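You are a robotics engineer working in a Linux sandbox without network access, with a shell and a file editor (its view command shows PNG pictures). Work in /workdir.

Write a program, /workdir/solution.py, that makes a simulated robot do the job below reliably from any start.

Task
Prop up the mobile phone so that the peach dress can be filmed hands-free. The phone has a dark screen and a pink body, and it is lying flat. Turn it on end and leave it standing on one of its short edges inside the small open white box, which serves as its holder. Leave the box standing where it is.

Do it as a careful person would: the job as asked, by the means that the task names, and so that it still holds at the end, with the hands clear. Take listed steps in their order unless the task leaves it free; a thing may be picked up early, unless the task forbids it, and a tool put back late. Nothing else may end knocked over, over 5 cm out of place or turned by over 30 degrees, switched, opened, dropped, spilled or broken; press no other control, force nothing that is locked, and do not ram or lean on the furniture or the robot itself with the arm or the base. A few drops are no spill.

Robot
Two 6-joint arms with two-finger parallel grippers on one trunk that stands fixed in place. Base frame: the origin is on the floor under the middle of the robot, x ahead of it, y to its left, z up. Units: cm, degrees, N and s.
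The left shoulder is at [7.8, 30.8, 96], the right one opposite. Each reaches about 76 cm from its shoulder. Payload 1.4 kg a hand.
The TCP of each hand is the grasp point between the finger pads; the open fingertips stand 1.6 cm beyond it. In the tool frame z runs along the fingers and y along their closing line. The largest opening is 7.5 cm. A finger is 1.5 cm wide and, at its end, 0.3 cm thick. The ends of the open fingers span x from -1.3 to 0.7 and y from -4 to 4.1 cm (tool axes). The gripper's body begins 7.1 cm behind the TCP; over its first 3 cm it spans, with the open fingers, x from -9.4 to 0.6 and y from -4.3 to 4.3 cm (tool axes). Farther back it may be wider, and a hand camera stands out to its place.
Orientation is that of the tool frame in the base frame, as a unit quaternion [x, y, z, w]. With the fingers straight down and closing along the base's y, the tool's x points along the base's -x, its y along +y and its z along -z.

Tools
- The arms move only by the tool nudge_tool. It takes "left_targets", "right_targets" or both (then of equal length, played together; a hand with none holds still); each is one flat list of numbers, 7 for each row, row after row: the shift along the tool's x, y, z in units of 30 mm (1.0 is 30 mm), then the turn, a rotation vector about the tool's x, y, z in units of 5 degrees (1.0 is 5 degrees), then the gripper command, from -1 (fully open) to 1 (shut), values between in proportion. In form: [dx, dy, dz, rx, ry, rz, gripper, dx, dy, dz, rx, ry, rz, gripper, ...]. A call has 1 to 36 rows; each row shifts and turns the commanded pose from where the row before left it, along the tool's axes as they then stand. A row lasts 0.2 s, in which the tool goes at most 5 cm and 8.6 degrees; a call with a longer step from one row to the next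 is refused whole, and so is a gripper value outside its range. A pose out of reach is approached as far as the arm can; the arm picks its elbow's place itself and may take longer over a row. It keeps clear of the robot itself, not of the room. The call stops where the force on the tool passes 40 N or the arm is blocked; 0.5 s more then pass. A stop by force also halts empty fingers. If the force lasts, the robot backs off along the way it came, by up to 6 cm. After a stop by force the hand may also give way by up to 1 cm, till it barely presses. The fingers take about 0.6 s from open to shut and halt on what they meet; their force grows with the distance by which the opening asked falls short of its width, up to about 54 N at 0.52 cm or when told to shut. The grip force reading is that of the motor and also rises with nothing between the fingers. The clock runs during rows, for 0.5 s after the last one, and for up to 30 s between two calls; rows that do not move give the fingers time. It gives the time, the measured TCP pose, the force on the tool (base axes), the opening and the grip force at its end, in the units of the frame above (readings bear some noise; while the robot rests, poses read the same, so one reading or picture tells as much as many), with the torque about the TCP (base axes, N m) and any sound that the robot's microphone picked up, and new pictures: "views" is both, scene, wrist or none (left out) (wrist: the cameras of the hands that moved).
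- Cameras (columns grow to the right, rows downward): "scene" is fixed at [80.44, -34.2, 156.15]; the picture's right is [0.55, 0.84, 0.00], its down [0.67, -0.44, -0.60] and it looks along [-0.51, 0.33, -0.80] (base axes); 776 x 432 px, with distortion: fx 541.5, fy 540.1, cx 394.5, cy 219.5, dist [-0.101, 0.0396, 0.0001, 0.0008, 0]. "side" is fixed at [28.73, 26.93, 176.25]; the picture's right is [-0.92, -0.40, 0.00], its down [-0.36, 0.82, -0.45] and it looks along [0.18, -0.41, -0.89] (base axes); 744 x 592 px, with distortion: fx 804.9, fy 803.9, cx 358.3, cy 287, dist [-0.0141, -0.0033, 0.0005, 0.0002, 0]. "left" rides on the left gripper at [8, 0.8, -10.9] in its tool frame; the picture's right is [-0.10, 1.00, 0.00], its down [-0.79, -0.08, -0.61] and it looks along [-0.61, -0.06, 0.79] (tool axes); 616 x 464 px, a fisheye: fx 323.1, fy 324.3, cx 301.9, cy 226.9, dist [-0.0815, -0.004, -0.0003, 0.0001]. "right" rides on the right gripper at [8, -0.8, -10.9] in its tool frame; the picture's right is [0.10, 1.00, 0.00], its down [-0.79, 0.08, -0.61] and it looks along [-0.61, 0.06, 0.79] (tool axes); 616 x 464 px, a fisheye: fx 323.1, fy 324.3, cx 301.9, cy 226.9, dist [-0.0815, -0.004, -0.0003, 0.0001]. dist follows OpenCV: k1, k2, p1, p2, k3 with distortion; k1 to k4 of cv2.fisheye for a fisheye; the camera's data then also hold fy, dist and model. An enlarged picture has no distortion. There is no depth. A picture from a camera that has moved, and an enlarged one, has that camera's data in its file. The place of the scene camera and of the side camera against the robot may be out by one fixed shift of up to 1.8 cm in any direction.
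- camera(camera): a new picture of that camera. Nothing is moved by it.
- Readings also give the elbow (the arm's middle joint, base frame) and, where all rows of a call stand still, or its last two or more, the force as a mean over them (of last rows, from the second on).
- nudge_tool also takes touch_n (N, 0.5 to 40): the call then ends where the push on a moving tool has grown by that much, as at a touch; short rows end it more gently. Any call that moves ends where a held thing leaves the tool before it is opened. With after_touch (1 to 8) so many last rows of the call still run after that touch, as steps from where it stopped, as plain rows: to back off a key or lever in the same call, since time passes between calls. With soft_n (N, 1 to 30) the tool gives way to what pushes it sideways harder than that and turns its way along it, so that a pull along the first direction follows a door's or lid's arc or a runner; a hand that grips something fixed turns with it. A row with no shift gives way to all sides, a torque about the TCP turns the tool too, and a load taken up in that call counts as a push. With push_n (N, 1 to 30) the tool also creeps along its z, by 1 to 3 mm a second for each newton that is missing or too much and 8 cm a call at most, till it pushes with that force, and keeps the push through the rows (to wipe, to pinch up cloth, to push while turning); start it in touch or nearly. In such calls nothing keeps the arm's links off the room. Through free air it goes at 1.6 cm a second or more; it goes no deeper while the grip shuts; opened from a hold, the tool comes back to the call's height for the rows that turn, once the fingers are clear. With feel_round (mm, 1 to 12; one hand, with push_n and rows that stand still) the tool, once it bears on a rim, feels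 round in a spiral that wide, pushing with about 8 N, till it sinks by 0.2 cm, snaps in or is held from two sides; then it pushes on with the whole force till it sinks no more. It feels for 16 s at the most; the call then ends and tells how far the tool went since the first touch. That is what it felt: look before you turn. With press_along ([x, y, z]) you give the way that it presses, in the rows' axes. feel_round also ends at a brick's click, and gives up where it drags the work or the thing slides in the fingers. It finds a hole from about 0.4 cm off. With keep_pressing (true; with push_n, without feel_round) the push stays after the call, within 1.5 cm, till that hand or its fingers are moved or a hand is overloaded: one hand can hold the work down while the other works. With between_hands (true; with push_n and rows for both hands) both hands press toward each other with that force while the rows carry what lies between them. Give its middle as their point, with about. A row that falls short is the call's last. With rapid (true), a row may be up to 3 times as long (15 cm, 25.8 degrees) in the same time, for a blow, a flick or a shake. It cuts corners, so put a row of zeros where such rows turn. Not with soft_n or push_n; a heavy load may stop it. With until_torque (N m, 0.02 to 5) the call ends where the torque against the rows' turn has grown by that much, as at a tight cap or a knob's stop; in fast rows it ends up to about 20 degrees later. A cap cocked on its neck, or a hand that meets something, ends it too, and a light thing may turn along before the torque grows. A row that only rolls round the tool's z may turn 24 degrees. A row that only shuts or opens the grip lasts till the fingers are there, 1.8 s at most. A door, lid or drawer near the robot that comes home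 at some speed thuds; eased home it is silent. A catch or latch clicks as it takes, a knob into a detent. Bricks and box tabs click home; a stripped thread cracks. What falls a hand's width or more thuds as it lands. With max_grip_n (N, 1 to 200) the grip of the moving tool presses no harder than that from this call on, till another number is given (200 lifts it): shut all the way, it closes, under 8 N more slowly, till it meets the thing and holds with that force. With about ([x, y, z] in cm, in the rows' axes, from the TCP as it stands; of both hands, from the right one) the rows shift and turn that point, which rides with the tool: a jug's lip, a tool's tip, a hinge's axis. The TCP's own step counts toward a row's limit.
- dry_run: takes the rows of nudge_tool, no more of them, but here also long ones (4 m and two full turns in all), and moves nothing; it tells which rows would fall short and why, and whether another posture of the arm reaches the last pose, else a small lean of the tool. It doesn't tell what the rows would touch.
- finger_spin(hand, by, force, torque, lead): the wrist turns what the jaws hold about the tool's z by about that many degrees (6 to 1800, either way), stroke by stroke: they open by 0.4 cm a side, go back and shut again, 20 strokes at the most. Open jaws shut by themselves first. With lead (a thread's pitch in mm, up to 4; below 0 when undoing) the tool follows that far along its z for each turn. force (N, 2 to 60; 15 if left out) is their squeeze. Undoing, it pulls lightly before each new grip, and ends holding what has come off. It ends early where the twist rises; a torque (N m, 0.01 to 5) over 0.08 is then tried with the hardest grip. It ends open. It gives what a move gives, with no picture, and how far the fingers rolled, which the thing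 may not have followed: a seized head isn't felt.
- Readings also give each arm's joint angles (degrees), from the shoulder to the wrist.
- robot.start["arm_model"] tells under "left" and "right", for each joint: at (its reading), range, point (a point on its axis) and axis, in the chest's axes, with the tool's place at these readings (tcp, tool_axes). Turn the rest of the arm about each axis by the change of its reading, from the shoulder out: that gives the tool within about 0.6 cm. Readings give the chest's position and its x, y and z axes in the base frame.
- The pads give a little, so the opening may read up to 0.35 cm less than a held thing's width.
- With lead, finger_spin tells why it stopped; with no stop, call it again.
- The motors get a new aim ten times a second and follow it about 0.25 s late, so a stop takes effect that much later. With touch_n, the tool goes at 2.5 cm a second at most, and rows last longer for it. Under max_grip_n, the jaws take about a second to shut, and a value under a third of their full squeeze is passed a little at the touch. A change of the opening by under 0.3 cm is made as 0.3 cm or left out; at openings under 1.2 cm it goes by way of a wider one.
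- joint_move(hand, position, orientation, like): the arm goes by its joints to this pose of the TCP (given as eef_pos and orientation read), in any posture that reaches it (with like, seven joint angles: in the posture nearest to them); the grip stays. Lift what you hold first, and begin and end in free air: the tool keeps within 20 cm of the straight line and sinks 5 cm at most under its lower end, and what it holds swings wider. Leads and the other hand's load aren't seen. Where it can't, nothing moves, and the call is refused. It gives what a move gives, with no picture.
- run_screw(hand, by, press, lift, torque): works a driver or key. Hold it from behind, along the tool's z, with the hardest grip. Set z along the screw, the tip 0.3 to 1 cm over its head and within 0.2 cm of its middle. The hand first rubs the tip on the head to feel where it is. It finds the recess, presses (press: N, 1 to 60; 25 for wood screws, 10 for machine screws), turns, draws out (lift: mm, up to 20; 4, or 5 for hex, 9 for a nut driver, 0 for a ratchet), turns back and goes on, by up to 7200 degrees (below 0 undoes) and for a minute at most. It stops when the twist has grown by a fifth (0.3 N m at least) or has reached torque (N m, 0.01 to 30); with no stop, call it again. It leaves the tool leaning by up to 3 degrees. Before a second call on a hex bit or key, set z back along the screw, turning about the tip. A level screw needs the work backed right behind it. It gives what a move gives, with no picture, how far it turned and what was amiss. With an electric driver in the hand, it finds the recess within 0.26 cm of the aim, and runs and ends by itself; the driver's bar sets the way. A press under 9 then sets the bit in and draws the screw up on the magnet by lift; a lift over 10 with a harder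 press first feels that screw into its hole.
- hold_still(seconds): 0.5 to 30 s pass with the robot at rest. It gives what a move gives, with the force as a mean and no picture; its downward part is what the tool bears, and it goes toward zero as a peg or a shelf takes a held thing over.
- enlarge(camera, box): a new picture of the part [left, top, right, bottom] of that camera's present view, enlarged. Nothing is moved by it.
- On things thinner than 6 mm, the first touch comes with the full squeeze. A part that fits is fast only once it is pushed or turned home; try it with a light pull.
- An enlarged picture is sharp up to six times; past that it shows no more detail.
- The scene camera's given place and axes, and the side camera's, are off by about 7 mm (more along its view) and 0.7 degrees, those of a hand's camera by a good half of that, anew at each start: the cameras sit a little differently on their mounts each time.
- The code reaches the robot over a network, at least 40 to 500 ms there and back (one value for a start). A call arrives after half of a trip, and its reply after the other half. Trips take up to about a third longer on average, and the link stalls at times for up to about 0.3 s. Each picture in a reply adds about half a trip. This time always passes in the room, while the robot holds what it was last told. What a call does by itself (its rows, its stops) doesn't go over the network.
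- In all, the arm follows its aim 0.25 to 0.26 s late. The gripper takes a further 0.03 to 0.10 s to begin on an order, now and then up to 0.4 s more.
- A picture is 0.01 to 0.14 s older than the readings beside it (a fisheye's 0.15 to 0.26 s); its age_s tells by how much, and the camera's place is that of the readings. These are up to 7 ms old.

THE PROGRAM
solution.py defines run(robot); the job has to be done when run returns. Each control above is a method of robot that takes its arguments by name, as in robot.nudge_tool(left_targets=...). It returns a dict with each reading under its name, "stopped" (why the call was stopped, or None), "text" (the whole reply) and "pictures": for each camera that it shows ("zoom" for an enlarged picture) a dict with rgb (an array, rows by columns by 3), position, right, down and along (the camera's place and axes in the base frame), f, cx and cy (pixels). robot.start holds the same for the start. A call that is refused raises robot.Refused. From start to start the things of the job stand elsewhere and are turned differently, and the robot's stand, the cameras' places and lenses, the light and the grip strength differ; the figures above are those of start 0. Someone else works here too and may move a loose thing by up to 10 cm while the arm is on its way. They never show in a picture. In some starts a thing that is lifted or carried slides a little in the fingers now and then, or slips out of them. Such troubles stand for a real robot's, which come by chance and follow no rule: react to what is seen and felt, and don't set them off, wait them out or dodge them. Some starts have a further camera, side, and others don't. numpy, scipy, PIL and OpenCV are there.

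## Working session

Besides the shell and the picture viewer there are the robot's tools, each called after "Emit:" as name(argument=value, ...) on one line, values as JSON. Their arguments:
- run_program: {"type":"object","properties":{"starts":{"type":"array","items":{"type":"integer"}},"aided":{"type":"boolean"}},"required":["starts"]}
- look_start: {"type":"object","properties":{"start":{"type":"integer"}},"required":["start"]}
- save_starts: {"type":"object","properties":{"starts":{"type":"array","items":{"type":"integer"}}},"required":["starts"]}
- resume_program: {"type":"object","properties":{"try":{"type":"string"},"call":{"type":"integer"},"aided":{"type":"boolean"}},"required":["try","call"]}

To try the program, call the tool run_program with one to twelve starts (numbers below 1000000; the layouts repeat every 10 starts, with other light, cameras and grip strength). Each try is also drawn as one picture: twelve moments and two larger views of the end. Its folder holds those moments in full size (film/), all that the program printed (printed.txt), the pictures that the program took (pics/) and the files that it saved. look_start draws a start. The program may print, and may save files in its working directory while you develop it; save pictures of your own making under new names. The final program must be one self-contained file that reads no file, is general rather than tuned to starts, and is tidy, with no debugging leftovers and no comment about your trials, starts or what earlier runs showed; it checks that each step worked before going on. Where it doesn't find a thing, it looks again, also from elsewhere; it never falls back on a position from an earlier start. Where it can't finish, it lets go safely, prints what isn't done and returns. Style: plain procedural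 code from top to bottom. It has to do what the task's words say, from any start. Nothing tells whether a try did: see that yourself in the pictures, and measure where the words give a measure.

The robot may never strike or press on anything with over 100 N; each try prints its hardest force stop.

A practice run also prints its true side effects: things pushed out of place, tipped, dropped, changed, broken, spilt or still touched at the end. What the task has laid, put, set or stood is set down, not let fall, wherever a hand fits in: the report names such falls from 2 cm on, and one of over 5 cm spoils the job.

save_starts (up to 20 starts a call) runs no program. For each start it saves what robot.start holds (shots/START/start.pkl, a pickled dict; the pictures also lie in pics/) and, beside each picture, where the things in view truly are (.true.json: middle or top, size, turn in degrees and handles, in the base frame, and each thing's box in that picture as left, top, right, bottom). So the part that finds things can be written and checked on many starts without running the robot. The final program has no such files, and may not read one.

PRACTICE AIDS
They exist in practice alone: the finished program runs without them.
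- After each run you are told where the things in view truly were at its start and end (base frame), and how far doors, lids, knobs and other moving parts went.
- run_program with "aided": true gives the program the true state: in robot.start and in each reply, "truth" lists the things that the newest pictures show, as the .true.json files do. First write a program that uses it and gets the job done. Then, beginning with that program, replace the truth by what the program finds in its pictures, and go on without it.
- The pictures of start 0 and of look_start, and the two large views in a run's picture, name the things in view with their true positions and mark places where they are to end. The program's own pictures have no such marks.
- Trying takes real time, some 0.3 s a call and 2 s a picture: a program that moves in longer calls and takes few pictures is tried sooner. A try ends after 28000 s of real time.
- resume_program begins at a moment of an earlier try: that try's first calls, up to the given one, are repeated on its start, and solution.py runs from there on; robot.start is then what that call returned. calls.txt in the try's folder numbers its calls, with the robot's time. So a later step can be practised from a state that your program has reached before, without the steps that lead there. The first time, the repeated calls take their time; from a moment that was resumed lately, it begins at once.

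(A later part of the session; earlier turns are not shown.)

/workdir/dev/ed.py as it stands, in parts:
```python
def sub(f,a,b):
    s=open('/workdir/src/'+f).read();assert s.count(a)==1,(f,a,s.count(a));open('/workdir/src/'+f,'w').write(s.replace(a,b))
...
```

```bash
cd /workdir; cat final.py | sed -n 830,1230p
```

```text
    face_down = np.median(pinkness(colours(close, project(close, apply(guess, face))[None]))) > 0.5
    phone, quality = fit([close], phone_edges, guess @ frame(turn(180 * face_down * X)), [0.7, 0.7, 0.7, 5, 5, 2])
    ends = [phone, phone @ frame(turn(180 * Z))]
    marks = [(lens_contrast if face_down else key_contrast)(close, end) for end in ends]
    return (quality, ends[np.argmax(marks)]) if quality > 0.26 and max(marks) > 0.2 else None


def see_phone(hand, guess, slack, tilt, least, method=fit):
    """The phone as a hand's camera sees it near a guess, or None; slack and tilt go by the phone's own axes."""
    slack, tilt = slack * np.ones(3), tilt * np.ones(3)
    view = picture(hand, guess, PHONE + 1.5 * slack.max())
    if view is None:
        return None
    view = dict(moved(view, inverse(guess)), grasp=None if holding(hand) else state["grasps"][OTHER[hand]])
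    change, quality = method([view], phone_edges, frame(), [*slack, *tilt])
    return guess @ change if quality > least else None


def views_at_box(boxes, top):
    """New pictures of the box and the space above it, set in the box's frame; boxes follows where each shows it."""
    views = {}
    for camera, box in boxes.items():
        view = picture(camera, box @ frame(place=(top - BOX[2]) / 2 * Z), [BOX[0] + 2, BOX[1] + 2, (top + BOX[2]) / 2])
        if view is not None:
            box, quality = fit([view], box_edges, box, [0.4, 0.4, 0.3, 0.4, 0.4, 2], 100)
            if quality > 0.38:
                boxes[camera], views[camera] = box, dict(moved(view, inverse(box)), at_box=True)
    return views


def foot_height(phone):
    """How far the foot of a phone, given in the box's frame, is above the box's floor."""
    return apply(phone, -PHONE[0] * X)[2] + BOX[2] - WALL


def stands_in(boxes):
    """Whether one of these cameras shows the phone standing on a short edge in the box."""
    for view in views_at_box(dict(boxes), 12).values():
        phone, quality = max((fit([view], phone_edges, standing((facing, lean), 0), [1, 0.5, 0.3, 2, 8, 8])
                              for facing in (0, 180) for lean in (-9, 9)), key=lambda item: item[1])
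        if quality > 0.28 and abs(foot_height(phone)) < 1.2 and angle_between(phone[:3, 0], Z) < 32:
            return True
    return False


def note_box(seen):
    """Keep where each camera shows the box, and forget older sightings if it has moved since."""
    known = state["boxes"]
    for camera, box in seen.items():
        before, allowed = (known[camera], 0.7) if camera in known and camera not in HANDS else (state["box"], 3.5)
        if np.linalg.norm(box[:2, 3] - before[:2, 3]) > allowed:
            known.clear()
    known.update(seen)
    state["box"] = level(next(iter(seen.values())), TABLE + BOX[2])
    state["box"][:2, 3] = np.mean([box[:2, 3] for box in known.values()], 0)


def survey(in_doubt):
    """Look for the box and, unless a hand has it, the phone: by the fixed cameras, then from elsewhere.

    Gives the phone's pose if it is lying, else "held" or "standing"; None if either thing is not found.
    Unless in doubt, a box that an arm hides counts as where it was last seen."""
    free = [hand for hand in HANDS if not holding(hand)]
    phone, box_found = None if len(free) == 2 else "held", not in_doubt
    for hand, aside in [(None, 0)] + [(hand, aside) for aside in (0, -20, 20) for hand in free]:
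        if hand is not None:
            travel(hand, best_watch(hand, np.array([state["front"] + 7, aside, TABLE]), X, [tool(OTHER[hand])]))
        views = {camera: picture(camera) for camera in ([hand] if hand else state["fixed"])}
        seen = {camera: find_box(camera, view) for camera, view in views.items()}
        seen = {camera: box for camera, box in seen.items() if box is not None}
        if seen:
            note_box(seen)
            box_found = True
        if phone is None and "rest" in state and stands_in(seen):
            phone = "standing"
        if phone is None:
            phone = lying_phone(views, seen)
        if box_found and phone is not None:
            return phone
    return None


def lying_phone(views, boxes):
    """The lying phone from the camera that shows it best, or None. The box's known height mends that camera's."""
    found = [(*item, camera) for camera, view in views.items() for item in [find_phone(camera, view)] if item]
    if not found:
        return None
    _, phone, camera = max(found, key=lambda item: item[0])
    if camera in boxes:
        phone = shifted(phone, state["box"][:3, 3] - boxes[camera][:3, 3])
    state["deep"], state["floor"] = phone[2, 3] > TABLE + 1.5, CLUTTER
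    if abs(phone[2, 2]) < np.cos(np.radians(8)):
        return phone
    state["deep"] = phone[2, 3] > TABLE + 2.5
    return level(phone, TABLE + PHONE[2] + REST * state["deep"])


# ---------------------------------------------------------------- the steps

TIPS = np.array([[x, y, 1.6] for y in (-OPEN / 2, OPEN / 2) for x in (-0.7, 0.45)])


def fingertips(lying, pose):
    """The near finger's gap to the lying phone, and the heights of the near and the far tip over its upper face."""
    tips = apply(inverse(lying) @ pose, TIPS).reshape(2, 2, 3)
    near, far = sorted((finger[finger[:, 2].argmin()] - 0.45 * Z for finger in tips), key=lambda tip: tip[1])
    return -PHONE[1] - near[1] + max(-near[2] - 0.95, 0) * (far[2] - near[2]) / OPEN, near[2], far[2]


def straddling(lying, grasp, roll, finger, height, gap):
    """The rolled grasp with one tip (1 near, 2 far) at this height and the near finger at this gap."""
    pose = lying @ frame(turn(roll * X)) @ grasp
    pose = shifted(pose, (height - fingertips(lying, pose)[finger]) * lying[:3, 2])
    return shifted(pose, (fingertips(lying, pose)[0] - gap) * lying[:3, 1])


def straddle(hand, phone, grasp):
    """Bring the barely wider jaws round the phone. Gives the phone as last seen, or None if that failed.

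    The near finger goes down beside it and closes up to its edge, which leads the far finger past the other.
    If what the phone lies on stops that finger, the jaws go flatter, and next time no deeper than the phone."""
    half_turn, normal, deep = outward(hand, phone), phone[:3, 2], state["deep"]
    lean, roll = slant(), best_roll(hand, phone, grasp)[1]
    beside, past, home = (-1.5, (lean, 2, -0.9), 1.9 - 0.04 * roll) if deep else (-0.75, (3, 2, -0.7), 1.0)
    grasp, left = half_turn @ grasp, dict(aim=5, lower=2 if deep else 4, push=2 if deep else 4, pass_edge=3, sink=2)
    while phone is not None:
        lying, pose, force = phone @ half_turn, tool(hand), state["now"][hand + "_wrist_force"][2]
        gap, near, far = fingertips(lying, pose)
        if near < 0.4 and gap < -0.3 or far < -0.1 and gap > 0.6 or force > 12:
            return None
        if angle_between(phone[:3, 2], normal) > 5:
            return phone if max(near, far) < -0.9 else None
        short = gap > 0.1 and left["pass_edge"] == 3
        if far < -0.45:
            step, goals = "sink", [straddling(lying, grasp, roll, 2, -home, 0.05)]
            square = apart(pose, goals[0])[1] < 3
            if (far < 0.45 - home and square, far < -0.75, far < -0.55)[2 - left[step]]:
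                return phone
        elif near < beside + 0.45 and short and left["push"]:
            step, goals = "push", [shifted(pose, lying[:3, :3] @ [0, min(gap + 0.25, 1.4), max(0.55 - far, 0)])]
        elif near < beside + 0.45:
            if short and deep:
                past, state["deep"] = (max(roll, 12), 2, -0.9), False
            if far > 0 and gap > (0.35 if short else 0.22):
                return None
            step, goals = "pass_edge", [straddling(lying, grasp, *past, -0.1)]
        else:
            step, goals = "aim", [straddling(lying, grasp, lean, 1, height, 1.1) for height in (min(near, 2.8), 1.0)]
            distance, twist = apart(pose, goals[1])
            if near < -0.3 or gap > 0.65 and distance < 1.1 and twist < 3:
                step, goals = "lower", [straddling(lying, grasp, lean, 1, beside, np.clip(gap, 0.3, 1.0))]
                state["deep"] = deep and left[step] > 0
            elif near < 1:
                goals = [shifted(pose, (1.5 - near) * lying[:3, 2]), goals[1]]
        left[step] -= 1
        if left[step] < 0 or not follow(hand, goals, pace=0.5 if near < 2 else 1.2):
            return None
        phone = see_phone(hand, phone, 0.7, (3, 0.7, 2), 0.17)
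    return None


def lift(hand, phone):
    """Raise the gripped phone as straight as the arm reaches, but away from the table's edge if it lay near that."""
    rise = 6.5 * Z + np.clip(state["front"] - 1 - phone[0, 3], 0, 6) * X
    poses = shifted(tool(hand), rise + np.arange(5)[:, None] * inward(hand, tool(hand)))
    follow(hand, [poses[np.argmax(np.minimum(joints(hand, poses)[1], 12))]], pace=0.7)


def pick(hand, phone, grasp):
    """Take the lying phone by its width and lift it."""
    park(OTHER[hand])
    set_jaws(hand, OPEN)
    if not travel(hand, over(hand, rolled(hand, phone, grasp, slant()))):
        return False
    check_mount(hand)
    for _ in range(3):
        phone = see_phone(hand, phone, 2.2, 4, 0.23, fit_widely)
        refined = None if phone is None else best_pick(phone, [hand], grasp)[2]
        if refined is None:
            state["missed"].append(grasp)
            break
        grasp = refined
        between = straddle(hand, phone, grasp)
        if between is not None:
            width = set_jaws(hand, 0)
            if width > 6.5:
                state["grasps"][hand], state["rest"] = inverse(between) @ tool(hand), between
                lift(hand, between)
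                return holding(hand)
            set_jaws(hand, OPEN)
        state["missed"].append(grasp)
        follow(hand, [backed(shifted(tool(hand), 2 * Z), 2), over(hand, rolled(hand, phone, grasp, slant()))], pace=1.0)
    return False


def held(hand):
    """The phone as the camera of the hand that holds it sees it, or None."""
    for slack, tilt, least in (((0.8, 0.8, 0.25), 6, 0.22), (2, 18, 0.2)) if holding(hand) else ():
        phone = see_phone(hand, tool(hand) @ inverse(state["grasps"][hand]), slack, tilt, least)
        if phone is not None:
            state["grasps"][hand] = inverse(phone) @ tool(hand)
            return phone
    return None


def centre_jaws(hand, phone):
    """Move the jaws sideways till the phone is midway between them, so that shutting doesn't lever it."""
    for _ in range(2):
        phone = see_phone(hand, phone, 0.6, 1.5, 0.25)
        aside = 0 if phone is None else (phone[:3, 3] - tool(hand)[:3, 3]) @ phone[:3, 2]
        if not 0.4 < abs(aside) < 2:
            return
        follow(hand, [shifted(tool(hand), aside * phone[:3, 2])], pace=0.5)


def take(taker, phone, hold):
    """From a view of the phone in the other hand, go in and grip it by its faces; draw back if that misses."""
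    state["jaws"][taker] = 1 - 2 * AJAR / OPEN
    if follow(taker, [phone @ backed(hold, 11), phone @ backed(hold, 6.5)], pace=1.5):
        phone = see_phone(taker, phone, 0.9, 2.5, 0.2)
        if phone is not None and follow(taker, [phone @ backed(hold, 4.5), phone @ hold], pace=0.8):
            centre_jaws(taker, phone)
            width = set_jaws(taker, 3, 2, 1, 0)
            state["grasps"][taker] = hold
            if 0.6 < width < 1.4 and held(taker) is not None and 3.6 < state["grasps"][taker][0, 3] < 7.2:
                return True
            state["grasps"][taker] = None
            set_jaws(taker, AJAR)
    follow(taker, [backed(tool(taker), 10)], pace=1.5)
    set_jaws(taker, OPEN)
    return False


def hand_over(giver):
    """Pass the phone to the other hand, which takes it by its faces at the camera end.

    The two arms read their poses differently, so the taker looks till it sees the phone where it expects it."""
    taker = OTHER[giver]
    if held(giver) is None:
        return False
    grasp, holds = state["grasps"][giver], rank_holds(taker)
    meeting = best_meeting(giver, grasp, tool(giver), holds, meeting_places())[1]
    if meeting is None:
        return False
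    merit, meeting, hold = best_meeting(giver, grasp, tool(giver), holds, np.r_[[meeting], meeting_places(meeting)])
    park(taker)
    if not travel(giver, meeting @ grasp):
        return False
    set_jaws(taker, OPEN)
    offset = frame()
    for choice in range(4):
        phone = held(giver)
        if phone is None:
            return False
        guess = offset @ phone
        travel(taker, rank_peeks(taker, guess, hold)[choice])
        check_mount(taker)
        seen = see_phone(taker, guess, 2.5, 7, 0.26, fit_widely) if holding(giver) else None
        if seen is None:
            continue
        offset = seen @ inverse(phone)
        if apart(seen, guess)[0] < 2 and take(taker, seen, hold):
            state["grasps"][giver], state["rest"] = None, offset @ state["rest"]
            set_jaws(giver, OPEN)
            pose, away = tool(giver), -np.sign(grasp[2, 2]) * phone[:3, 2]
            follow(giver, [backed(shifted(pose, 3 * away), 1), backed(shifted(pose, 6 * away), 5)], pace=1.0)
            return holding(taker)
    return False


def lower_into_box(hand, way, boxes):
    """Steer the phone down to the box's floor by how the cameras see it against the box. True if it got there."""
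    box, grasp = state["box"], state["grasps"][hand]
    guess, spread, wanted = inverse(box) @ tool(hand) @ inverse(grasp), [2.2] * 3 + [5] * 3, HOVER
    for _ in range(12):
        views = views_at_box(boxes, guess[2, 3] + PHONE[0] + spread[2] + 0.5)
        if not holding(hand) or not views or wanted > INSIDE and OTHER[hand] not in views:
            return False
        phone, quality = fit(list(views.values()), phone_edges, guess, spread)
        if quality < (0.18 if wanted > 3 else 0.13):
            return False
        height, force = foot_height(phone), state["now"][hand + "_wrist_force"][2]
        goal = standing(way, height)
        miss = np.abs(apply(goal, -PHONE[0] * X) - apply(phone, -PHONE[0] * X))
        twist = apart(phone, goal)[1]
        if wanted < 0 and height < 1.7:
            return True
        if force > 9 or wanted < INSIDE and height > wanted + 2.5:
            return False
        if wanted > INSIDE:
            sure = apart(phone, guess)[0] < 0.8
            aligned = sure and miss[0] < 0.8 and miss[1] < 0.35 and twist < 3 and height < INSIDE + 2.5
            heights = [INSIDE + 0.5, INSIDE - 2.5] if aligned else [HOVER, INSIDE + 1.5]
        else:
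            heights = [max(height - 3.5, 1.5) if height > 2.7 else -0.3]
        start, wanted = tool(hand), heights[-1]
        place = shifted(box, apply(start, inverse(grasp)[:3, 3]) - apply(box, phone[:3, 3]))
        in_hand = inverse(place @ phone) @ start
        if not follow(hand, [place @ standing(way, height) @ in_hand for height in heights], pace=0.7):
            return False
        guess = inverse(place) @ tool(hand) @ inverse(in_hand)
        spread = [1.2, 1.2, 1.2, 3, 3, 3] if wanted > INSIDE else [0.5, 0.5, 0.15, 2, 2, 2]
    return False


def let_go(hand):
    """Open slowly, so that the phone settles, and less wide than the box's mouth; then take the hand away."""
    width = state["now"][hand + "_opening"] + 0.4
    state["grasps"][hand] = None
    set_jaws(hand, *np.linspace(width, max(width, 3.3), 5).clip(0, OPEN))
    follow(hand, [backed(shifted(tool(hand), 2 * Z), 3), backed(shifted(tool(hand), 6 * Z), 7)], pace=1.0)
    park(hand)


def put(hand):
    """Stand the held phone in the box, while the other hand's camera watches, and let go."""
    idle, box, grasp = OTHER[hand], state["box"], state["grasps"][hand]
    merit, way = best_put(hand, grasp)
    hover, down = (box @ standing(way, height) @ grasp for height in (HOVER, 0))
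    hover = shifted(hover, 3 * Z + 3 * inward(hand, hover))
    if merit < -2 or not travel(idle, best_watch(idle, box[:3, 3] + 7 * Z, box[:3, 0], [tool(hand), hover, down])):
        return False
    boxes = {camera: state["boxes"][camera] for camera in state["fixed"] if camera in state["boxes"]}
    boxes[idle] = see_box(idle, box, 2) if travel(hand, hover) else None
    if boxes[idle] is None:
        return False
    boxes = {camera: pose @ frame(turn(180 * (pose[:3, 0] @ box[:3, 0] < 0) * Z)) for camera, pose in boxes.items()}
    done = lower_into_box(hand, way, boxes)
    if holding(hand) and not done:
        follow(hand, [shifted(tool(hand), (hover[2, 3] - tool(hand)[2, 3]) * Z)], pace=1.0)
        return False
    state["floor"] = TABLE + 2 * PHONE[0] + 1
    let_go(hand)
    return done


def lay_down(hand):
    """Lower the held phone to where it lay, as flat as the arm allows, and let go."""
    ways = list(itertools.product((0, 15, 30, 45), (0, 180), (0, 180)))
    rest = frame(turn(heading(state["rest"][:3, 0]) * Z), state["rest"][:3, 3])
    phones = [shifted(rest @ frame(turn(end * Z) @ turn(-pitch * Y) @ turn(face * X)),
                      PHONE[0] * np.sin(np.radians(pitch)) * Z) for pitch, end, face in ways]
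    poses = np.array(phones) @ state["grasps"][hand]
    merit = np.minimum(ease(hand, poses, TABLE), 2) - [pitch / 15 + face / 360 for pitch, _, face in ways]
    pose = poses[merit.argmax()]
    park(OTHER[hand])
    travel(hand, shifted(pose, 5 * Z + 2 * inward(hand, pose)))
    follow(hand, [shifted(pose, 2 * Z), shifted(pose, -0.5 * Z)], pace=0.5, touch_n=12)
    let_go(hand)


def begin(robot):
    pictures = robot.start["pictures"]
    state.clear()
    state.update(robot=robot, now=dict(robot.start), jaws={hand: -1 for hand in HANDS},
                 grasps={hand: None for hand in HANDS}, mounts={hand: frame() for hand in HANDS},
                 fixed=[camera for camera in pictures if camera not in HANDS], boxes={}, box=frame(),
                 missed=[], floor=CLUTTER, front=46)
    state["gains"] = {camera: colour_gains(camera, view) for camera, view in pictures.items()}
    state["lenses"] = {camera: moved(view, inverse(tool(camera))) if camera in HANDS else view
                       for camera, view in pictures.items()}
    state["dress"] = find_dress([dict(view, rgb=view["rgb"] * state["gains"][camera])
                                 for camera, view in pictures.items()])


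def run(robot):
    begin(robot)
    worked, giving_up, setbacks, in_a_row = False, False, 0, 0
    while not giving_up:
        phone = survey(in_doubt=not worked)
        holder = next((hand for hand in HANDS if holding(hand)), None)
        if phone is None:
            worked, setbacks, trouble = False, setbacks + 3, "the box or the phone is not in sight"
        elif not isinstance(phone, str):
            if "rest" not in state:
                state["front"] = phone[0, 3] - 8
            merit, hand, grasp = best_pick(phone, HANDS)
            if hand is None:
                worked, setbacks, trouble = False, setbacks + 3, "the phone lies where neither hand can take it"
            else:
                worked, trouble = pick(hand, phone, grasp), "the phone could not be picked up"
        elif phone == "standing":
            for hand in HANDS:
                park(hand)
            print("The phone stands in the box.")
            return
        elif holder is None:
            worked, trouble = False, "the phone slipped out of the fingers"
        elif leaves_foot_free(state["grasps"][holder]):
            worked, trouble = put(holder), "the phone could not be lowered into the box"
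        else:
            worked, trouble = hand_over(holder), "the phone could not be passed to the other hand"
        setbacks, in_a_row = setbacks + (not worked), 0 if worked else in_a_row + 1
        if not worked:
            giving_up = setbacks + len(state["missed"]) >= SETBACKS
            for hand in HANDS:
                if not holding(hand):
                    park(hand)
                elif in_a_row >= 3 or giving_up:
                    lay_down(hand)
    print("Not done: the phone does not stand in the box;", trouble + ".")
```

```bash
cd /workdir; cat brief.sh; ./brief.sh 039 2>&1 | cut -c1-260 | head -70; ls runs/039_start96; tail -30 runs/039_start96/log.txt | cut -c1-300
```

```text
#!/bin/bash
# brief.sh RUNPREFIX : hand-over and failure lines of each try
for d in /workdir/runs/$1_*; do echo -n "${d##*_}: "; grep -v "TRUE\|still" $d/log.txt | awk '/ plan -?[0-9]/{printf "plan %s %s; ",$3,$4} /peeks/{p=1} p&&/ see /{printf "[%s] ",$4} /taken/{printf "w %s ",$3} / hold /{p=0; gsub(/[\[\]]/,""); printf "hold %s; ",$3} / put /{printf "put %s%s%s; ",$3,$4,$5} /stopped/{printf "STOP(%s) ",substr($0,15,60)} /FAILED/{p=0;printf "FAIL@%s %s; ",$1,$7" "$8" "$9} END{print ""}'; done
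start104: plan -1.0 left; [0.41] [0.31] [0.41] [0.42] [0.43] w 1.18 [0.30] hold 6.5; put 3.8(180,-4); 
start110: plan -1.1 left; [0.38] [0.33] [0.35] [0.34] w 1.05 [0.34] hold 5.25; put 1.3(-12,-9); 
start87: plan 0.6 left; [0.31] [0.40] [0.44] w 1.05 [0.39] hold 5.52; put 3.2(0,-4); 
start88: plan -0.0 left; [0.35] [0.43] [0.34] [0.42] [0.48] w 1.06 [0.50] hold 5.6; put 3.5(-12,4); 
start89: plan 0.7 left; [0.43] [0.53] [0.56] w 1.05 [0.45] hold 5.59; STOP(left , approached as far as the arm can: row 12 (row 12: joi) put 4.0(180,-4); 
start90: plan -0.3 left; [0.30] [0.50] [0.34] [0.33] [0.32] [0.33] w 1.04 [0.22] [0.22] hold 4.79; put 1.7(192,9); 
start91: plan 0.7 right; [0.42] [0.51] [0.51] w 1.05 [0.43] hold 5.46; put 2.3(12,9); 
start92: plan 0.2 left; STOP(left stopped in row 12 (left hand): the held thing left the ) FAIL@48.4 be picked up; plan -0.4 left; STOP(left stopped in row 13 (left hand): the held thing left the ) FAIL@133.5 be passed to; plan 1.2 left; STOP(left stopped in r
start93: plan 0.4 left; [0.38] [0.41] [0.46] w 1.05 [0.36] hold 5.99; put 3.0(0,-4); 
start94: plan -1.5 left; [0.43] [0.29] [0.42] [0.44] [0.45] w 1.05 [0.29] hold 5.76; put 3.7(180,-4); 
start95: plan 0.4 left; [0.41] [0.43] [0.51] w 1.05 [0.38] hold 5.86; put 2.8(0,-4); 
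start96: plan -0.4 left; STOP(left stopped in row 8 (left hand): the held thing left the t) FAIL@40.0 be picked up; plan -0.7 left; [0.36] [0.35] [0.39] w 1.06 [0.30] hold 5.45; put 3.8(180,4); 
calls.txt
film
film.png
log.pkl
log.txt
pics
printed.txt
solution.py
168.4   reg left 0.65 [-0.01 -0.01 -0.  ]
168.4  rel 0.33 centre [-0.57 -0.11 14.26]  foot [-0.03 -0.15  6.88] up [-0.07  0.01  1.  ] moved [0.03 0.01 0.06] [-0.18 -0.11 -0.07]
168.4   height 11.4 miss [0.03 0.15 0.  ] 0.7 [0.5, 0.9, -0.3]
171.8   reg scene 0.59 [0.05 0.08 0.09]
171.8   reg side 0.46 [-0.01  0.   -0.03]
171.8   reg left 0.57 [0.01 0.06 0.01]
171.8  rel 0.33 centre [-0.75 -0.12  9.9 ]  foot [-0.23 -0.08  2.51] up [-0.07 -0.    1.  ] moved [ 0.03 -0.02  0.03] [ 0.49 -0.04 -0.19]
171.8   height 7.1 miss [0.03 0.08 0.  ] 0.6 [-0.2, 1.9, -0.3]
174.7   reg scene 0.58 [-0.  0.  0.]
174.7   reg side 0.48 [-0.01  0.01  0.09]
174.7   reg left 0.57 [-0.01 -0.01  0.  ]
174.7  rel 0.33 centre [-1.01 -0.27  6.49]  foot [-0.45 -0.28 -0.89] up [-0.08  0.    1.  ] moved [-0.01 -0.04  0.05] [-0.05  0.18 -0.02]
174.7   height 3.7 miss [0.19 0.28 0.  ] 0.4 [-0.6, -0.2, -0.1]
177.1   reg scene 0.59 [-0.02 -0.04 -0.05]
177.1   reg side 0.52 [-0.01  0.01  0.03]
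177.1   reg left 0.56 [-0.01 -0.04 -0.03]
177.1  rel 0.33 centre [-1.48 -0.16  4.35]  foot [-0.97 -0.15 -3.03] up [-0.07 -0.    1.  ] moved [-0.03 -0.07  0.01] [ 0.12 -0.1  -0.36]
177.1   height 1.5 miss [0.1  0.15 0.  ] 0.5 [-0.5, -0.1, -0.4]
179.5   reg scene 0.58 [-0.02 -0.03 -0.04]
179.5   reg side 0.51 [0.01 0.01 0.04]
179.5   reg left 0.55 [ 0.01 -0.05 -0.02]
179.5  rel 0.30 centre [-1.41 -0.26  3.13]  foot [-0.85 -0.3  -4.25] up [-0.08  0.01  1.  ] moved [0.04 0.01 0.01] [ 0.05 -0.05 -0.03]
179.5   height 0.3 miss [0.16 0.3  0.  ] 0.5 [2.6, 1.7, 2.1]
186.0 travel right -0.8 0 0 30
192.8 box scene 0.60 [ 50.7  -30.26  83.18] [-0.07 -0.   26.94] [0.07 0.21 0.01]
192.8 box side 0.69 [ 49.87 -29.94  83.72] [ 0.12  0.27 26.1 ] [0.04 0.12 0.42]
192.8   reg scene 0.60 [0.01 0.03 0.04]
192.8   reg side 0.69 [-0.01  0.01  0.05]
192.8  rel 0.44 centre [-2.03 -0.46  2.98]  foot [-1.   -0.44 -4.35] up [-0.14 -0.    0.99] moved [0. 0. 0.] [0. 0. 0.]
192.8 travel left -0.4 3 0 37
```

```bash
cd /workdir; cat dev/off4.py; cat build.sh; cat src/e_motion.py | sed -n 55,94p; cat src/z_debug.py
```

```text
# offline: heights along the first carry
from show import *
import m,glob,os,sys,types
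out=[]
m.log=lambda *a:out.append(' '.join(str(x) for x in a))
def put_tool(hh,p,op): state['now'].update({hh+'_eef_pos':p[:3,3],hh+'_orientation':Rotation.from_matrix(p[:3,:3]).as_quat(),hh+'_opening':op})
for d in sorted(sum([glob.glob('/workdir/runs/'+p) for p in sys.argv[1:]],[]),key=lambda d:d[-1]):
    run=os.path.basename(d);L=load(run);s=int(run.split('start')[1])
    ST=pickle.load(open(f'/workdir/shots/{s%10}/start.pkl','rb'))
    begin(types.SimpleNamespace(start=ST))
    i=next((i for i,e in enumerate(L) if e['cam'] in HANDS and e['grasps'][e['cam']] is not None),None)
    e=L[i];h=e['cam'];g=e['grasps'][h];pose=e['tools'][h];state['box']=e['box']
    rest=[x for x in L[:i] if x['cam']==h and x.get('fits')][-1]['fits'][0]['pose'];state['rest']=rest
    first=next(f['pose'] for x in L for f in x.get('fits',[]) if not f.get('box'))
    state['front']=first[0,3]-8
    put_tool(h,pose,7.25);state['grasps'][h]=g;t=OTHER[h];put_tool(t,frame(np.diag([-1,1,-1]),[27,1.25*shoulder(t)[1],101]),7.5)
    holds=rank_holds(t);me=best_meeting(h,g,pose,holds,meeting_places())[1]
    mm,me,hold=best_meeting(h,g,pose,holds,np.r_[[me],meeting_places(me)])
    got=[];m.follow=lambda hand,poses,**k:got.append(np.array(poses))
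    travel(h,me@g);ph=got[0]@inverse(g);arc=out[-1][7:]
    a,b=joints(h,pose)[0],joints(h,me@g)[0];di=links(h,a+np.linspace(0,1,9)[:,None]*(b-a))[0]@inverse(g)
    C=np.array(list(itertools.product((-1,1),(-1,1),(0,))))*PHONE
    f=lambda v:' '.join('%2.0f'%x for x in v);k=np.linspace(0,len(ph)-1,7).astype(int)
    print(run[9:],'%.1f'%mm,'%3.0f'%heading(-hold[:3,2]),arc[-11:],'rest %.1f'%rest[2,3],'| z',f(ph[k,2,3]-rest[2,3]),'| low',f(apply(ph[k],C)[...,2].min(1)-rest[2,3]),'| direct low',f(apply(di,C)[...,2].min(1)[::2]-rest[2,3]),'| dx',f(ph[k,0,3]-rest[0,3]))
#!/bin/bash
cd /workdir/src
cat [a-g]_*.py > /tmp/m_plain.py
grep -v '#D$' /tmp/m_plain.py > /workdir/final.py
cat /tmp/m_plain.py z_debug.py > /workdir/dev/m.py
if [ "$1" = final ]; then cp /workdir/final.py /workdir/solution.py; else cp /workdir/dev/m.py /workdir/solution.py; fi
python3 -m py_compile /workdir/solution.py /workdir/final.py && wc -l /workdir/final.py
    """Balls that cover an arm, with the phone if it holds that, else with its fingertips."""
    centres, radii = arm_balls(hand, poses, state["now"][hand + "_opening"])
    if holding(hand):
        more, more_radii = phone_balls(poses @ inverse(state["grasps"][hand]))
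    else:
        more, more_radii = apply(poses, [[-0.5, 4, 0.5], [-0.5, -4, 0.5]]), np.full(2, 1.5)
    return np.concatenate([centres, more], -2), np.r_[radii, more_radii]


def travel(hand, goal):
    """Go to a pose joint by joint, on an arc that keeps off the box, the clutter and the other arm.

    The phone is carried low and over the table."""
    start, other = tool(hand), burden(OTHER[hand], tool(OTHER[hand]))
    first, last = joints(hand, start)[0], joints(hand, goal)[0]
    sweep = links(hand, first + np.linspace(0, 1, 21)[:, None] * (last - first))[0]
    steps = inverse(sweep[:-1]) @ sweep[1:]
    shift, spin = (np.linalg.norm(part, axis=1).max() for part in (steps[:, :3, 3], turn_of(steps[:, :3, :3])))
    share = np.linspace(0, 1, int(25 * max(shift / 2.5, spin / 5.5)) + 3)
    share = 0.5 * share + 0.25 * (1 - np.cos(np.pi * share))
    direct = links(hand, first + share[:, None] * (last - first))[0]
    arcs, laden = [], holding(hand)
    for rise, pull in itertools.product((0, 3, 6, 10, 15), (0, 6, 12)):
        poses = shifted(direct, np.sin(np.pi * share)[:, None] ** 0.7 * (rise * Z + pull * inward(hand, direct)))
        balls = burden(hand, poses)
        spare = np.min([joints(hand, poses)[1] / 2, room(balls, state["floor"] - 4 * laden), gap(balls, other)], 0)
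        wanted = np.minimum(3, np.minimum(spare[0] + 10 * share, spare[-1] + 10 * (1 - share)))
        detour = rise / 10 + pull / 5 if laden else (rise + pull) / 20
        arcs.append(((spare - wanted).min() - detour, rise, pull, poses))
    merit, rise, pull, poses = max(arcs, key=lambda arc: arc[0])
    log("travel", hand, "%.1f" % merit, rise, pull, len(poses))  #D
    return follow(hand, [*poses[1:-1], goal], pace=4)


def park(hand):
    goal = frame(np.diag([-1, 1, -1]), [27, 1.25 * shoulder(hand)[1], 101])
    if apart(tool(hand), goal)[0] > 4:
        travel(hand, goal)




import pickle as _pickle, traceback as _tb
np.set_printoptions(precision=2, suppress=True, linewidth=200)
_LOG = []
_TRUE = {}


def log(*a):
    print("%5.1f" % state["now"]["clock"], *a, file=open("log.txt", "a"))


def log_rel(views, guess, phone, quality, slack, tilt):
    for v in views:
        v["entry"]["fits"].append(dict(pose=v["box"] @ phone, rel=phone, guess=guess, group=views[0]["entry"]["n"], slack=slack, tilt=tilt))
    t = {x["name"]: x for e in _LOG[-3:] for x in e["truth"] or [] if "centre" in x and len(x.get("size", [])) == 3}
    extra = ""
    if "phone" in t and "small gift box" in t:
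        b = t["small gift box"]
        extra = "true %s tilt %s" % (np.abs(apply(inverse(frame(turn(b["yaw"] * Z), b["centre"])), t["phone"]["centre"])) * [np.sign(phone[0, 3]), np.sign(phone[1, 3]), 1], t["phone"].get("tilt"))
    log(" rel %.2f" % quality, "centre", phone[:3, 3], extra, "foot", apply(phone, -PHONE[0] * X), "up", phone[:3, 0], "moved", phone[:3, 3] - guess[:3, 3], turn_of(phone[:3, :3] @ guess[:3, :3].T))


def log_picture(camera, reply, key):
    _LOG.append(dict(cam=camera, pic=reply["pictures"][key], tools={h: tool(h) for h in HANDS}, mounts=dict(state["mounts"]),
                     grasps=dict(state["grasps"]), box=state["box"], lenses={c: dict(v, rgb=v["rgb"][:, :, :0]) for c, v in state["lenses"].items()}, truth=reply.get("truth"), clock=state["now"]["clock"], n=len(_LOG)))
    for t in reply.get("truth") or []:
        if "centre" in t and len(t.get("size", [])) == 3 and t["name"] in ("phone", "small gift box", "glasses case"):
            v = (t["centre"], t.get("yaw"), t.get("tilt"))
            if t["name"] not in _TRUE or np.abs(np.subtract(_TRUE[t["name"]][0], v[0])).max() > 0.35:
                log("      TRUE", t["name"], *v)
                _TRUE[t["name"]] = v


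def note_fit(view=None, **k):
    _LOG[-1].setdefault("fits", []).append(k)


_run = run


def run(robot):
    _LOG.clear(); _TRUE.clear()
    try:
        _run(robot)
    except Exception:
        print(_tb.format_exc()[-900:])
    _pickle.dump(_LOG, open("log.pkl", "wb"))
```

```bash
cd /workdir/dev; timeout 560 python3 off4.py '037_start8[0-6]' '037_start7[7-9]' 2>&1 | cut -c1-220
```

```text
80 -0.3  40 -1.1 3 0 27 rest 84.8 | z  5  6  7  8  9  9  9 | low  4  5  5  5  6  6  6 | direct low  4  3  2  3  6 | dx -2 -2 -2 -2 -2 -1  0
81 1.7 -40 -0.6 6 0 39 rest 85.1 | z  4  7  9 11 13 13 11 | low  4  6  7  9  9  8  5 | direct low  4  2  3  4  5 | dx -1 -2 -3 -3 -2 -1  1
82 1.0 -60 -0.6 6 0 43 rest 85.5 | z  5  7 10 12 14 14 12 | low  5  6  7  9  8  7  5 | direct low  4  2  3  3  5 | dx -1 -2 -5 -7 -6 -4 -3
83 0.9 -50 -1.3 6 0 43 rest 85.1 | z  4  6  8 10 13 13 12 | low  4  5  6  8  7  7  5 | direct low  4  0  2  3  5 | dx -1 -4 -7 -8 -7 -5 -2
84 -0.3  60 -0.6 6 0 22 rest 83.7 | z  4  6  9 11 12 11  9 | low  3  5  6  8  9  8  7 | direct low  2  1  2  4  7 | dx -3 -3 -4 -5 -5 -6 -6
85 0.9 -50 -0.6 6 0 43 rest 84.1 | z  4  6  9 12 14 14 13 | low  4  5  7  9  8  8  6 | direct low  3  2  3  3  6 | dx -3 -4 -7 -8 -7 -5 -3
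86 1.6  40 -0.3 3 0 29 rest 84.6 | z  4  6  7  8  9  9  8 | low  4  5  6  7  6  6  6 | direct low  3  4  4  4  6 | dx -1 -1 -0  0  1  2  2
77 1.2 -30 -0.6 6 0 36 rest 85.0 | z  5  7  9 11 12 13 11 | low  5  6  8  9  9  8  5 | direct low  4  3  3  4  5 | dx -1 -2 -4 -6 -5 -4 -2
78 1.1 -60 -0.6 6 0 42 rest 85.3 | z  4  6  8 11 13 14 12 | low  4  5  7  8  7  7  5 | direct low  3  1  2  3  5 | dx -2 -4 -7 -9 -8 -5 -3
79 1.0  60 -0.3 3 0 23 rest 85.0 | z  6  7  8  9  9  9  8 | low  6  7  7  8  8  7  5 | direct low  5  5  5  5  5 | dx -0 -0 -0 -1 -1 -0 -0
```

View /workdir/runs/039_start92/film.png

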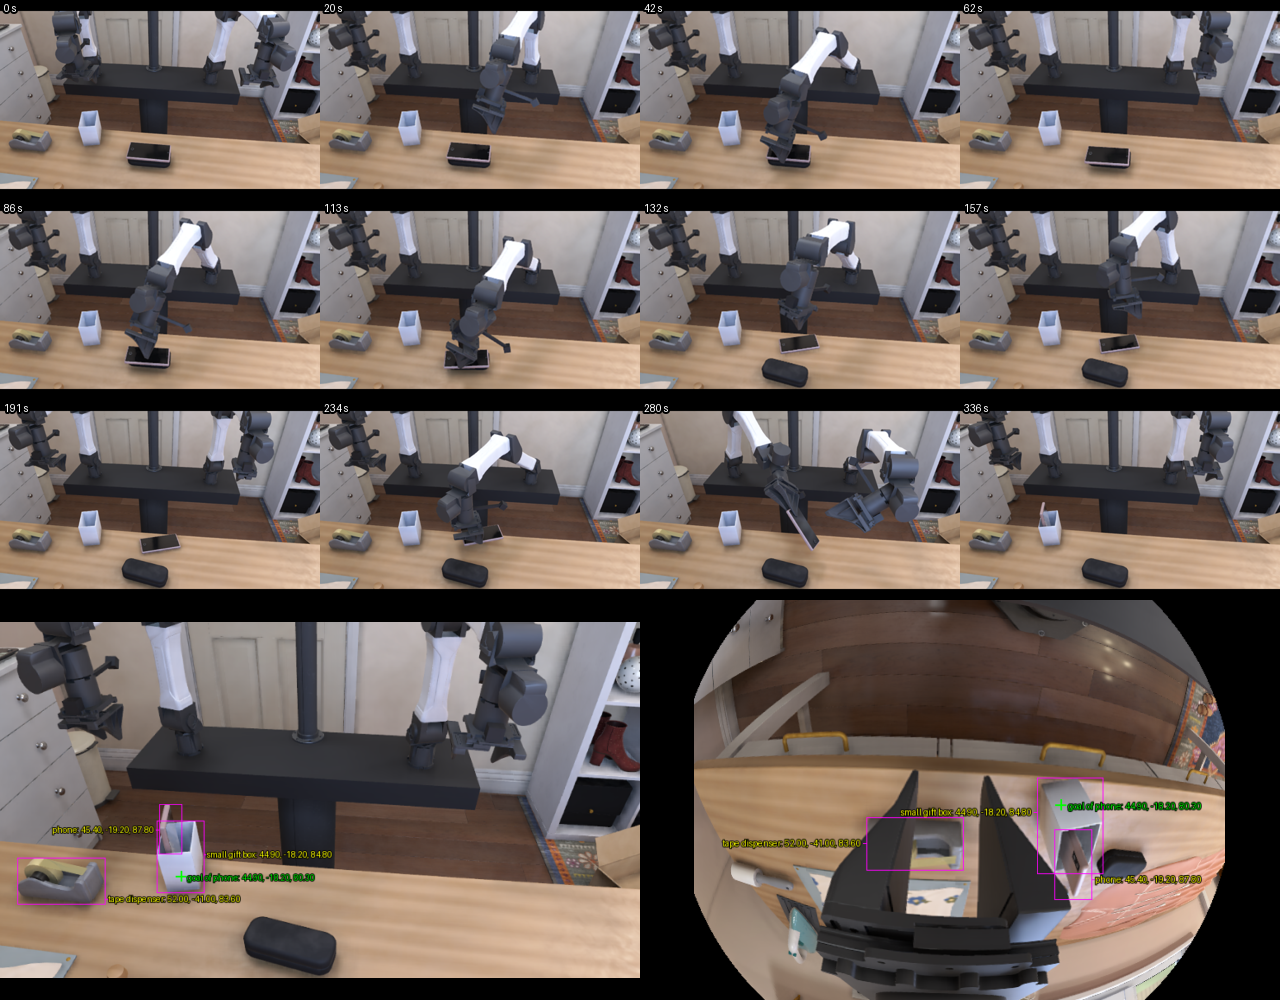

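```bash
cd /workdir; cp -r src /tmp/src_v19; sed -i 's/state\["floor"\] - 4 \* laden/state["floor"] - 7 * laden/' src/e_motion.py; ./build.sh; cd dev; timeout 560 python3 off4.py '037_start8[0-6]' '037_start7[7-9]' 2>&1 | cut -c1-220
```

```text
1230 /workdir/final.py
80 -0.3  40 -0.2 3 0 27 rest 84.8 | z  5  6  7  8  9  9  9 | low  4  5  5  5  6  6  6 | direct low  4  3  2  3  6 | dx -2 -2 -2 -2 -2 -1  0
81 1.7 -40  1.0 3 0 39 rest 85.1 | z  4  5  7  8 10 11 11 | low  4  4  5  6  6  6  5 | direct low  4  2  3  4  5 | dx -1 -2 -3 -3 -2 -1  1
82 1.0 -60  1.9 3 0 43 rest 85.5 | z  5  6  7  9 11 12 12 | low  4  4  5  6  5  5  5 | direct low  4  2  3  3  5 | dx -1 -2 -5 -7 -6 -4 -3
83 0.9 -50  0.5 6 0 43 rest 85.1 | z  4  6  8 10 13 13 12 | low  4  5  6  8  7  7  5 | direct low  4  0  2  3  5 | dx -1 -4 -7 -8 -7 -5 -2
84 -0.3  60 -0.6 6 0 22 rest 83.7 | z  4  6  9 11 12 11  9 | low  3  5  6  8  9  8  7 | direct low  2  1  2  4  7 | dx -3 -3 -4 -5 -5 -6 -6
85 0.9 -50 -1.5 3 6 43 rest 84.1 | z  4  5  6  9 11 13 13 | low  4  4  4  6  6  6  6 | direct low  3  2  3  3  6 | dx -3 -7 -11 -13 -12 -8 -3
86 1.6  40  0.4 0 0 29 rest 84.6 | z  4  4  5  5  6  7  8 | low  3  4  4  4  4  5  6 | direct low  3  4  4  4  6 | dx -1 -1 -0  0  1  2  2
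77 1.2 -30  1.4 3 0 36 rest 85.0 | z  5  6  7  8 10 11 11 | low  5  5  5  6  6  6  5 | direct low  4  3  3  4  5 | dx -1 -2 -4 -6 -5 -4 -2
78 1.1 -60  0.5 3 0 42 rest 85.3 | z  3  4  6  8 11 12 12 | low  3  3  4  5  5  5  5 | direct low  3  1  2  3  5 | dx -2 -4 -7 -9 -8 -5 -3
79 1.0  60  0.0 0 0 23 rest 85.0 | z  5  5  6  6  7  8  8 | low  5  5  5  5  5  5  5 | direct low  5  5  5  5  5 | dx -0 -0 -0 -1 -1 -0 -0
```

```bash
cd /workdir/dev; python3 - <<'E'
from ed import *
sub('e_motion.py','''        detour = rise / 10 + pull / 5 if laden else (rise + pull) / 20
        arcs.append(((spare - wanted).min() - detour, rise, pull, poses))
''','''        margin = (spare - wanted).min()
        merit = min(margin, 0) - rise / 10 - pull / 3 if laden else margin - (rise + pull) / 20
        arcs.append((merit, rise, pull, poses))
''')
E
cd ..; sed -i 's/state\["floor"\] - 7 \* laden/state["floor"] - 6 * laden/' src/e_motion.py; ./build.sh; cd dev; timeout 560 python3 off4.py '037_start8[0-6]' '037_start7[7-9]' '039_start8[7-9]' '039_start9[0-6]' 2>&1 | cut -c1-220
```

```text
1231 /workdir/final.py
80 -0.3  40 -0.3 3 0 27 rest 84.8 | z  5  6  7  8  9  9  9 | low  4  5  5  5  6  6  6 | direct low  4  3  2  3  6 | dx -2 -2 -2 -2 -2 -1  0
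90 -0.1  40 -0.3 3 0 28 rest 84.8 | z  4  5  6  8  9  9  9 | low  4  5  5  6  6  6  6 | direct low  3  3  3  4  6 | dx -2 -3 -3 -3 -3 -3 -2
81 1.7 -40 -0.3 3 0 39 rest 85.1 | z  4  5  7  8 10 11 11 | low  4  4  5  6  6  6  5 | direct low  4  2  3  4  5 | dx -1 -2 -3 -3 -2 -1  1
91 1.3  60  0.0 0 0 10 rest 84.4 | z  5  5  6  7  8  8  9 | low  4  4  5  5  5  6  6 | direct low  4  4  5  5  6 | dx -1 -1 -1 -1 -1 -1 -1
82 1.0 -60 -0.3 3 0 43 rest 85.5 | z  5  6  7  9 11 12 12 | low  4  4  5  6  5  5  5 | direct low  4  2  3  3  5 | dx -1 -2 -5 -7 -6 -4 -3
92 0.8  60  0.0 0 0 17 rest 85.7 | z  3  3  4  5  7  8  8 | low  3  3  3  4  5  5  6 | direct low  3  3  4  5  6 | dx -2 -3 -4 -5 -5 -6 -6
83 0.9 -50 -0.6 6 0 43 rest 85.1 | z  4  6  8 10 13 13 12 | low  4  5  6  8  7  7  5 | direct low  4  0  2  3  5 | dx -1 -4 -7 -8 -7 -5 -2
93 0.7 -60 -0.1 0 0 43 rest 85.3 | z  6  5  6  7  9 11 12 | low  5  4  3  3  3  4  5 | direct low  6  3  3  3  5 | dx -0 -2 -5 -6 -5 -3 -2
84 -0.3  60 -0.6 6 0 22 rest 83.7 | z  4  6  9 11 12 11  9 | low  3  5  6  8  9  8  7 | direct low  2  1  2  4  7 | dx -3 -3 -4 -5 -5 -6 -6
94 -0.2  60 -0.6 6 0 22 rest 83.7 | z  4  7  9 12 12 11  9 | low  3  5  7  8  9  8  7 | direct low  2  2  2  4  7 | dx -3 -3 -4 -6 -6 -7 -8
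85 0.9 -50 -2.0 3 0 43 rest 84.1 | z  4  5  6  9 11 13 13 | low  4  4  4  6  6  6  6 | direct low  3  2  3  3  6 | dx -3 -4 -7 -8 -7 -5 -3
95 0.3 -60 -2.3 6 0 45 rest 84.2 | z  5  8 11 13 15 15 13 | low  4  7  9  9  9  8  6 | direct low  4  3  3  4  6 | dx -2 -4 -7 -8 -7 -5 -3
86 1.6  40 -0.3 3 0 29 rest 84.6 | z  4  6  7  8  9  9  8 | low  4  5  6  7  6  6  6 | direct low  3  4  4  4  6 | dx -1 -1 -0  0  1  2  2
96 1.9  40 -0.3 3 0 25 rest 84.4 | z  4  5  6  8  9  9  9 | low  3  4  5  6  7  7  6 | direct low  3  2  3  4  6 | dx -4 -4 -4 -3 -3 -2 -1
77 1.2 -30 -0.3 3 0 36 rest 85.0 | z  5  6  7  8 10 11 11 | low  5  5  5  6  6  6  5 | direct low  4  3  3  4  5 | dx -1 -2 -4 -6 -5 -4 -2
87 1.2 -50 -0.3 3 0 40 rest 85.0 | z  5  6  7  9 10 11 11 | low  5  5  5  6  6  6  5 | direct low  4  3  3  4  5 | dx -1 -3 -5 -6 -5 -3 -1
78 1.1 -60 -0.3 3 0 42 rest 85.3 | z  3  4  6  8 11 12 12 | low  3  3  4  5  5  5  5 | direct low  3  1  2  3  5 | dx -2 -4 -7 -9 -8 -5 -3
88 1.1 -50 -0.3 3 0 39 rest 85.3 | z  3  4  6  8 10 12 12 | low  3  3  4  5  5  5  5 | direct low  3  1  2  3  5 | dx -2 -4 -6 -7 -7 -5 -2
79 1.0  60  0.0 0 0 23 rest 85.0 | z  5  5  6  6  7  8  8 | low  5  5  5  5  5  5  5 | direct low  5  5  5  5  5 | dx -0 -0 -0 -1 -1 -0 -0
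89 1.0  60  0.0 0 0 22 rest 85.0 | z  5  5  5  6  7  7  8 | low  5  5  5  5  5  5  6 | direct low  5  5  5  5  6 | dx -0 -1 -1 -1 -2 -2 -1
```

```bash
cd /workdir; grep -n '#D$' src/[a-g]*.py | cut -c1-170; sed -n 1,35p src/f_look.py
```

```text
src/c_plan.py:130:    log("peeks", [(round(float(m), 1), a, b) for m, _, a, b in sorted(ranked, key=lambda item: -item[0])[:3]])  #D
src/e_motion.py:8:        log("REFUSED", name, refusal)  #D
src/e_motion.py:33:            log("stopped", hand, reply["stopped"] or reply["text"].split("out of reach")[1][:160].split("\n")[0])  #D
src/e_motion.py:86:    log("travel", hand, "%.1f" % merit, rise, pull, len(poses))  #D
src/f_look.py:13:        log_picture(camera, view, camera)  #D
src/f_look.py:26:        if camera in HANDS and np.linalg.norm(view["pictures"]["zoom"]["position"] - apply(tool(camera), state["lenses"][camera]["position"])) > 0.4: log
src/f_look.py:27:        log_picture(camera, view, "zoom")  #D
src/f_look.py:30:    _LOG[-1]["pic"], _LOG[-1]["gains"] = dict(view, **place), state["gains"][camera]  #D
src/f_look.py:38:    log("mount", hand, "%.2f" % quality, fingers[:3, 3], turn_of(fingers[:3, :3]))  #D
src/f_look.py:98:    note_fit(pose=box, box=True, prior=guess)  #D
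src/f_look.py:99:    log("box", camera, "%.2f" % quality, box[:3, 3], turn_of(box[:3, :3]), box[:3, 3] - guess[:3, 3])  #D
src/f_look.py:121:    note_fit(pose=phone)  #D
src/f_look.py:122:    log("phone", camera, "%.2f" % quality, phone[:3, 3], phone[:3, 2], heading(ends[np.argmax(marks)][:3, 0]).round(), np.array(marks))  #D
src/f_look.py:134:    note_fit(guess=guess, pose=guess @ change, view=view)  #D
src/f_look.py:135:    log("see", hand, "%.2f" % quality, change[:3, 3], turn_of(change[:3, :3]))  #D
src/f_look.py:146:            note_fit(pose=box, box=True, prior=boxes[camera])  #D
src/f_look.py:147:            log("  reg", camera, "%.2f" % quality, box[:3, 3] - boxes[camera][:3, 3])  #D
src/f_look.py:150:                views[camera]["entry"], views[camera]["box"] = _LOG[-1], box  #D
src/f_look.py:164:        log_rel([view], phone, phone, quality, 1, 8)  #D
src/g_task.py:27:    log("roll", best_roll(hand, phone, grasp))  #D
src/g_task.py:33:        log(" tips", np.array([gap, near, far]), "along %.2f" % (inverse(lying) @ pose @ inverse(grasp))[0, 3], "spare %.0f" % joints(hand, pose)[1], sta
src/g_task.py:88:        log("plan", grasp[:3, 3], grasp[:3, 0])  #D
src/g_task.py:92:            log(" shut", width)  #D
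src/g_task.py:118:        log(" aside %.2f" % aside, state["now"][hand + "_wrist_force"])  #D
src/g_task.py:132:            log("taken", width, state["now"][taker + "_wrist_force"])  #D
src/g_task.py:135:                log("hold", state["grasps"][taker][:3, 3])  #D
src/g_task.py:156:    log("meeting %.1f" % merit, meeting[:3, 3], heading(-hold[:3, 2]).round(), hold[2, 1])  #D
src/g_task.py:191:        log_rel(list(views.values()), guess, phone, quality, 0, 0)  #D
src/g_task.py:198:        log("  height %.1f" % height, "miss", miss, "%.1f" % twist, state["now"][hand + "_wrist_force"])  #D
src/g_task.py:232:    log("put %.1f" % merit, way)  #D
src/g_task.py:260:    log("lay down", ways[merit.argmax()], ease(hand, pose, TABLE))  #D
src/g_task.py:296:                log("plan", "%.1f" % merit, hand, grasp[:3, 3], grasp[:3, 0])  #D
src/g_task.py:311:            log("FAILED", trouble)  #D
src/g_task.py:312:            print("failed at %.0f" % state["now"]["clock"])  #D
# ---------------------------------------------------------------- looking

def lens(camera):
    """The camera's data as it stands now."""
    view = state["lenses"][camera]
    return moved(view, tool(camera) @ state["mounts"][camera]) if camera in HANDS else view


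def picture(camera, pose=None, half=None):
    """A new picture: the whole view, or the part of it round a block. None if that is out of view."""
    if pose is None:
        view = call("camera", camera=camera)
        log_picture(camera, view, camera)  #D
        view = view["pictures"][camera]
    else:
        whole = lens(camera)
        pixels = project(whole, apply(pose, np.array(list(itertools.product((-1, 1), repeat=3))) * half))
        low, high = np.maximum(pixels.min(0), 0), np.minimum(pixels.max(0), whole["rgb"].shape[1::-1])
        if (high - low).min() < 20:
            return None
        trim = np.maximum(high - low - 400, 0) / 2
        low, high = low + trim, high - trim
        view = call("enlarge", camera=camera, box=np.r_[low, high].astype(int).tolist())
        if "pictures" not in view:
            return None
        if camera in HANDS and np.linalg.norm(view["pictures"]["zoom"]["position"] - apply(tool(camera), state["lenses"][camera]["position"])) > 0.4: log("  still moving", view["pictures"]["zoom"]["position"] - apply(tool(camera), state["lenses"][camera]["position"]))  #D
        log_picture(camera, view, "zoom")  #D
        view = view["pictures"]["zoom"]
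    place = {key: lens(camera)[key] for key in ("position", "right", "down", "along")}
    _LOG[-1]["pic"], _LOG[-1]["gains"] = dict(view, **place), state["gains"][camera]  #D
    return dict(view, rgb=view["rgb"] * state["gains"][camera], **place)


def check_mount(hand):
    """Measure where the hand's camera really sits, from how it sees the open fingers."""
```

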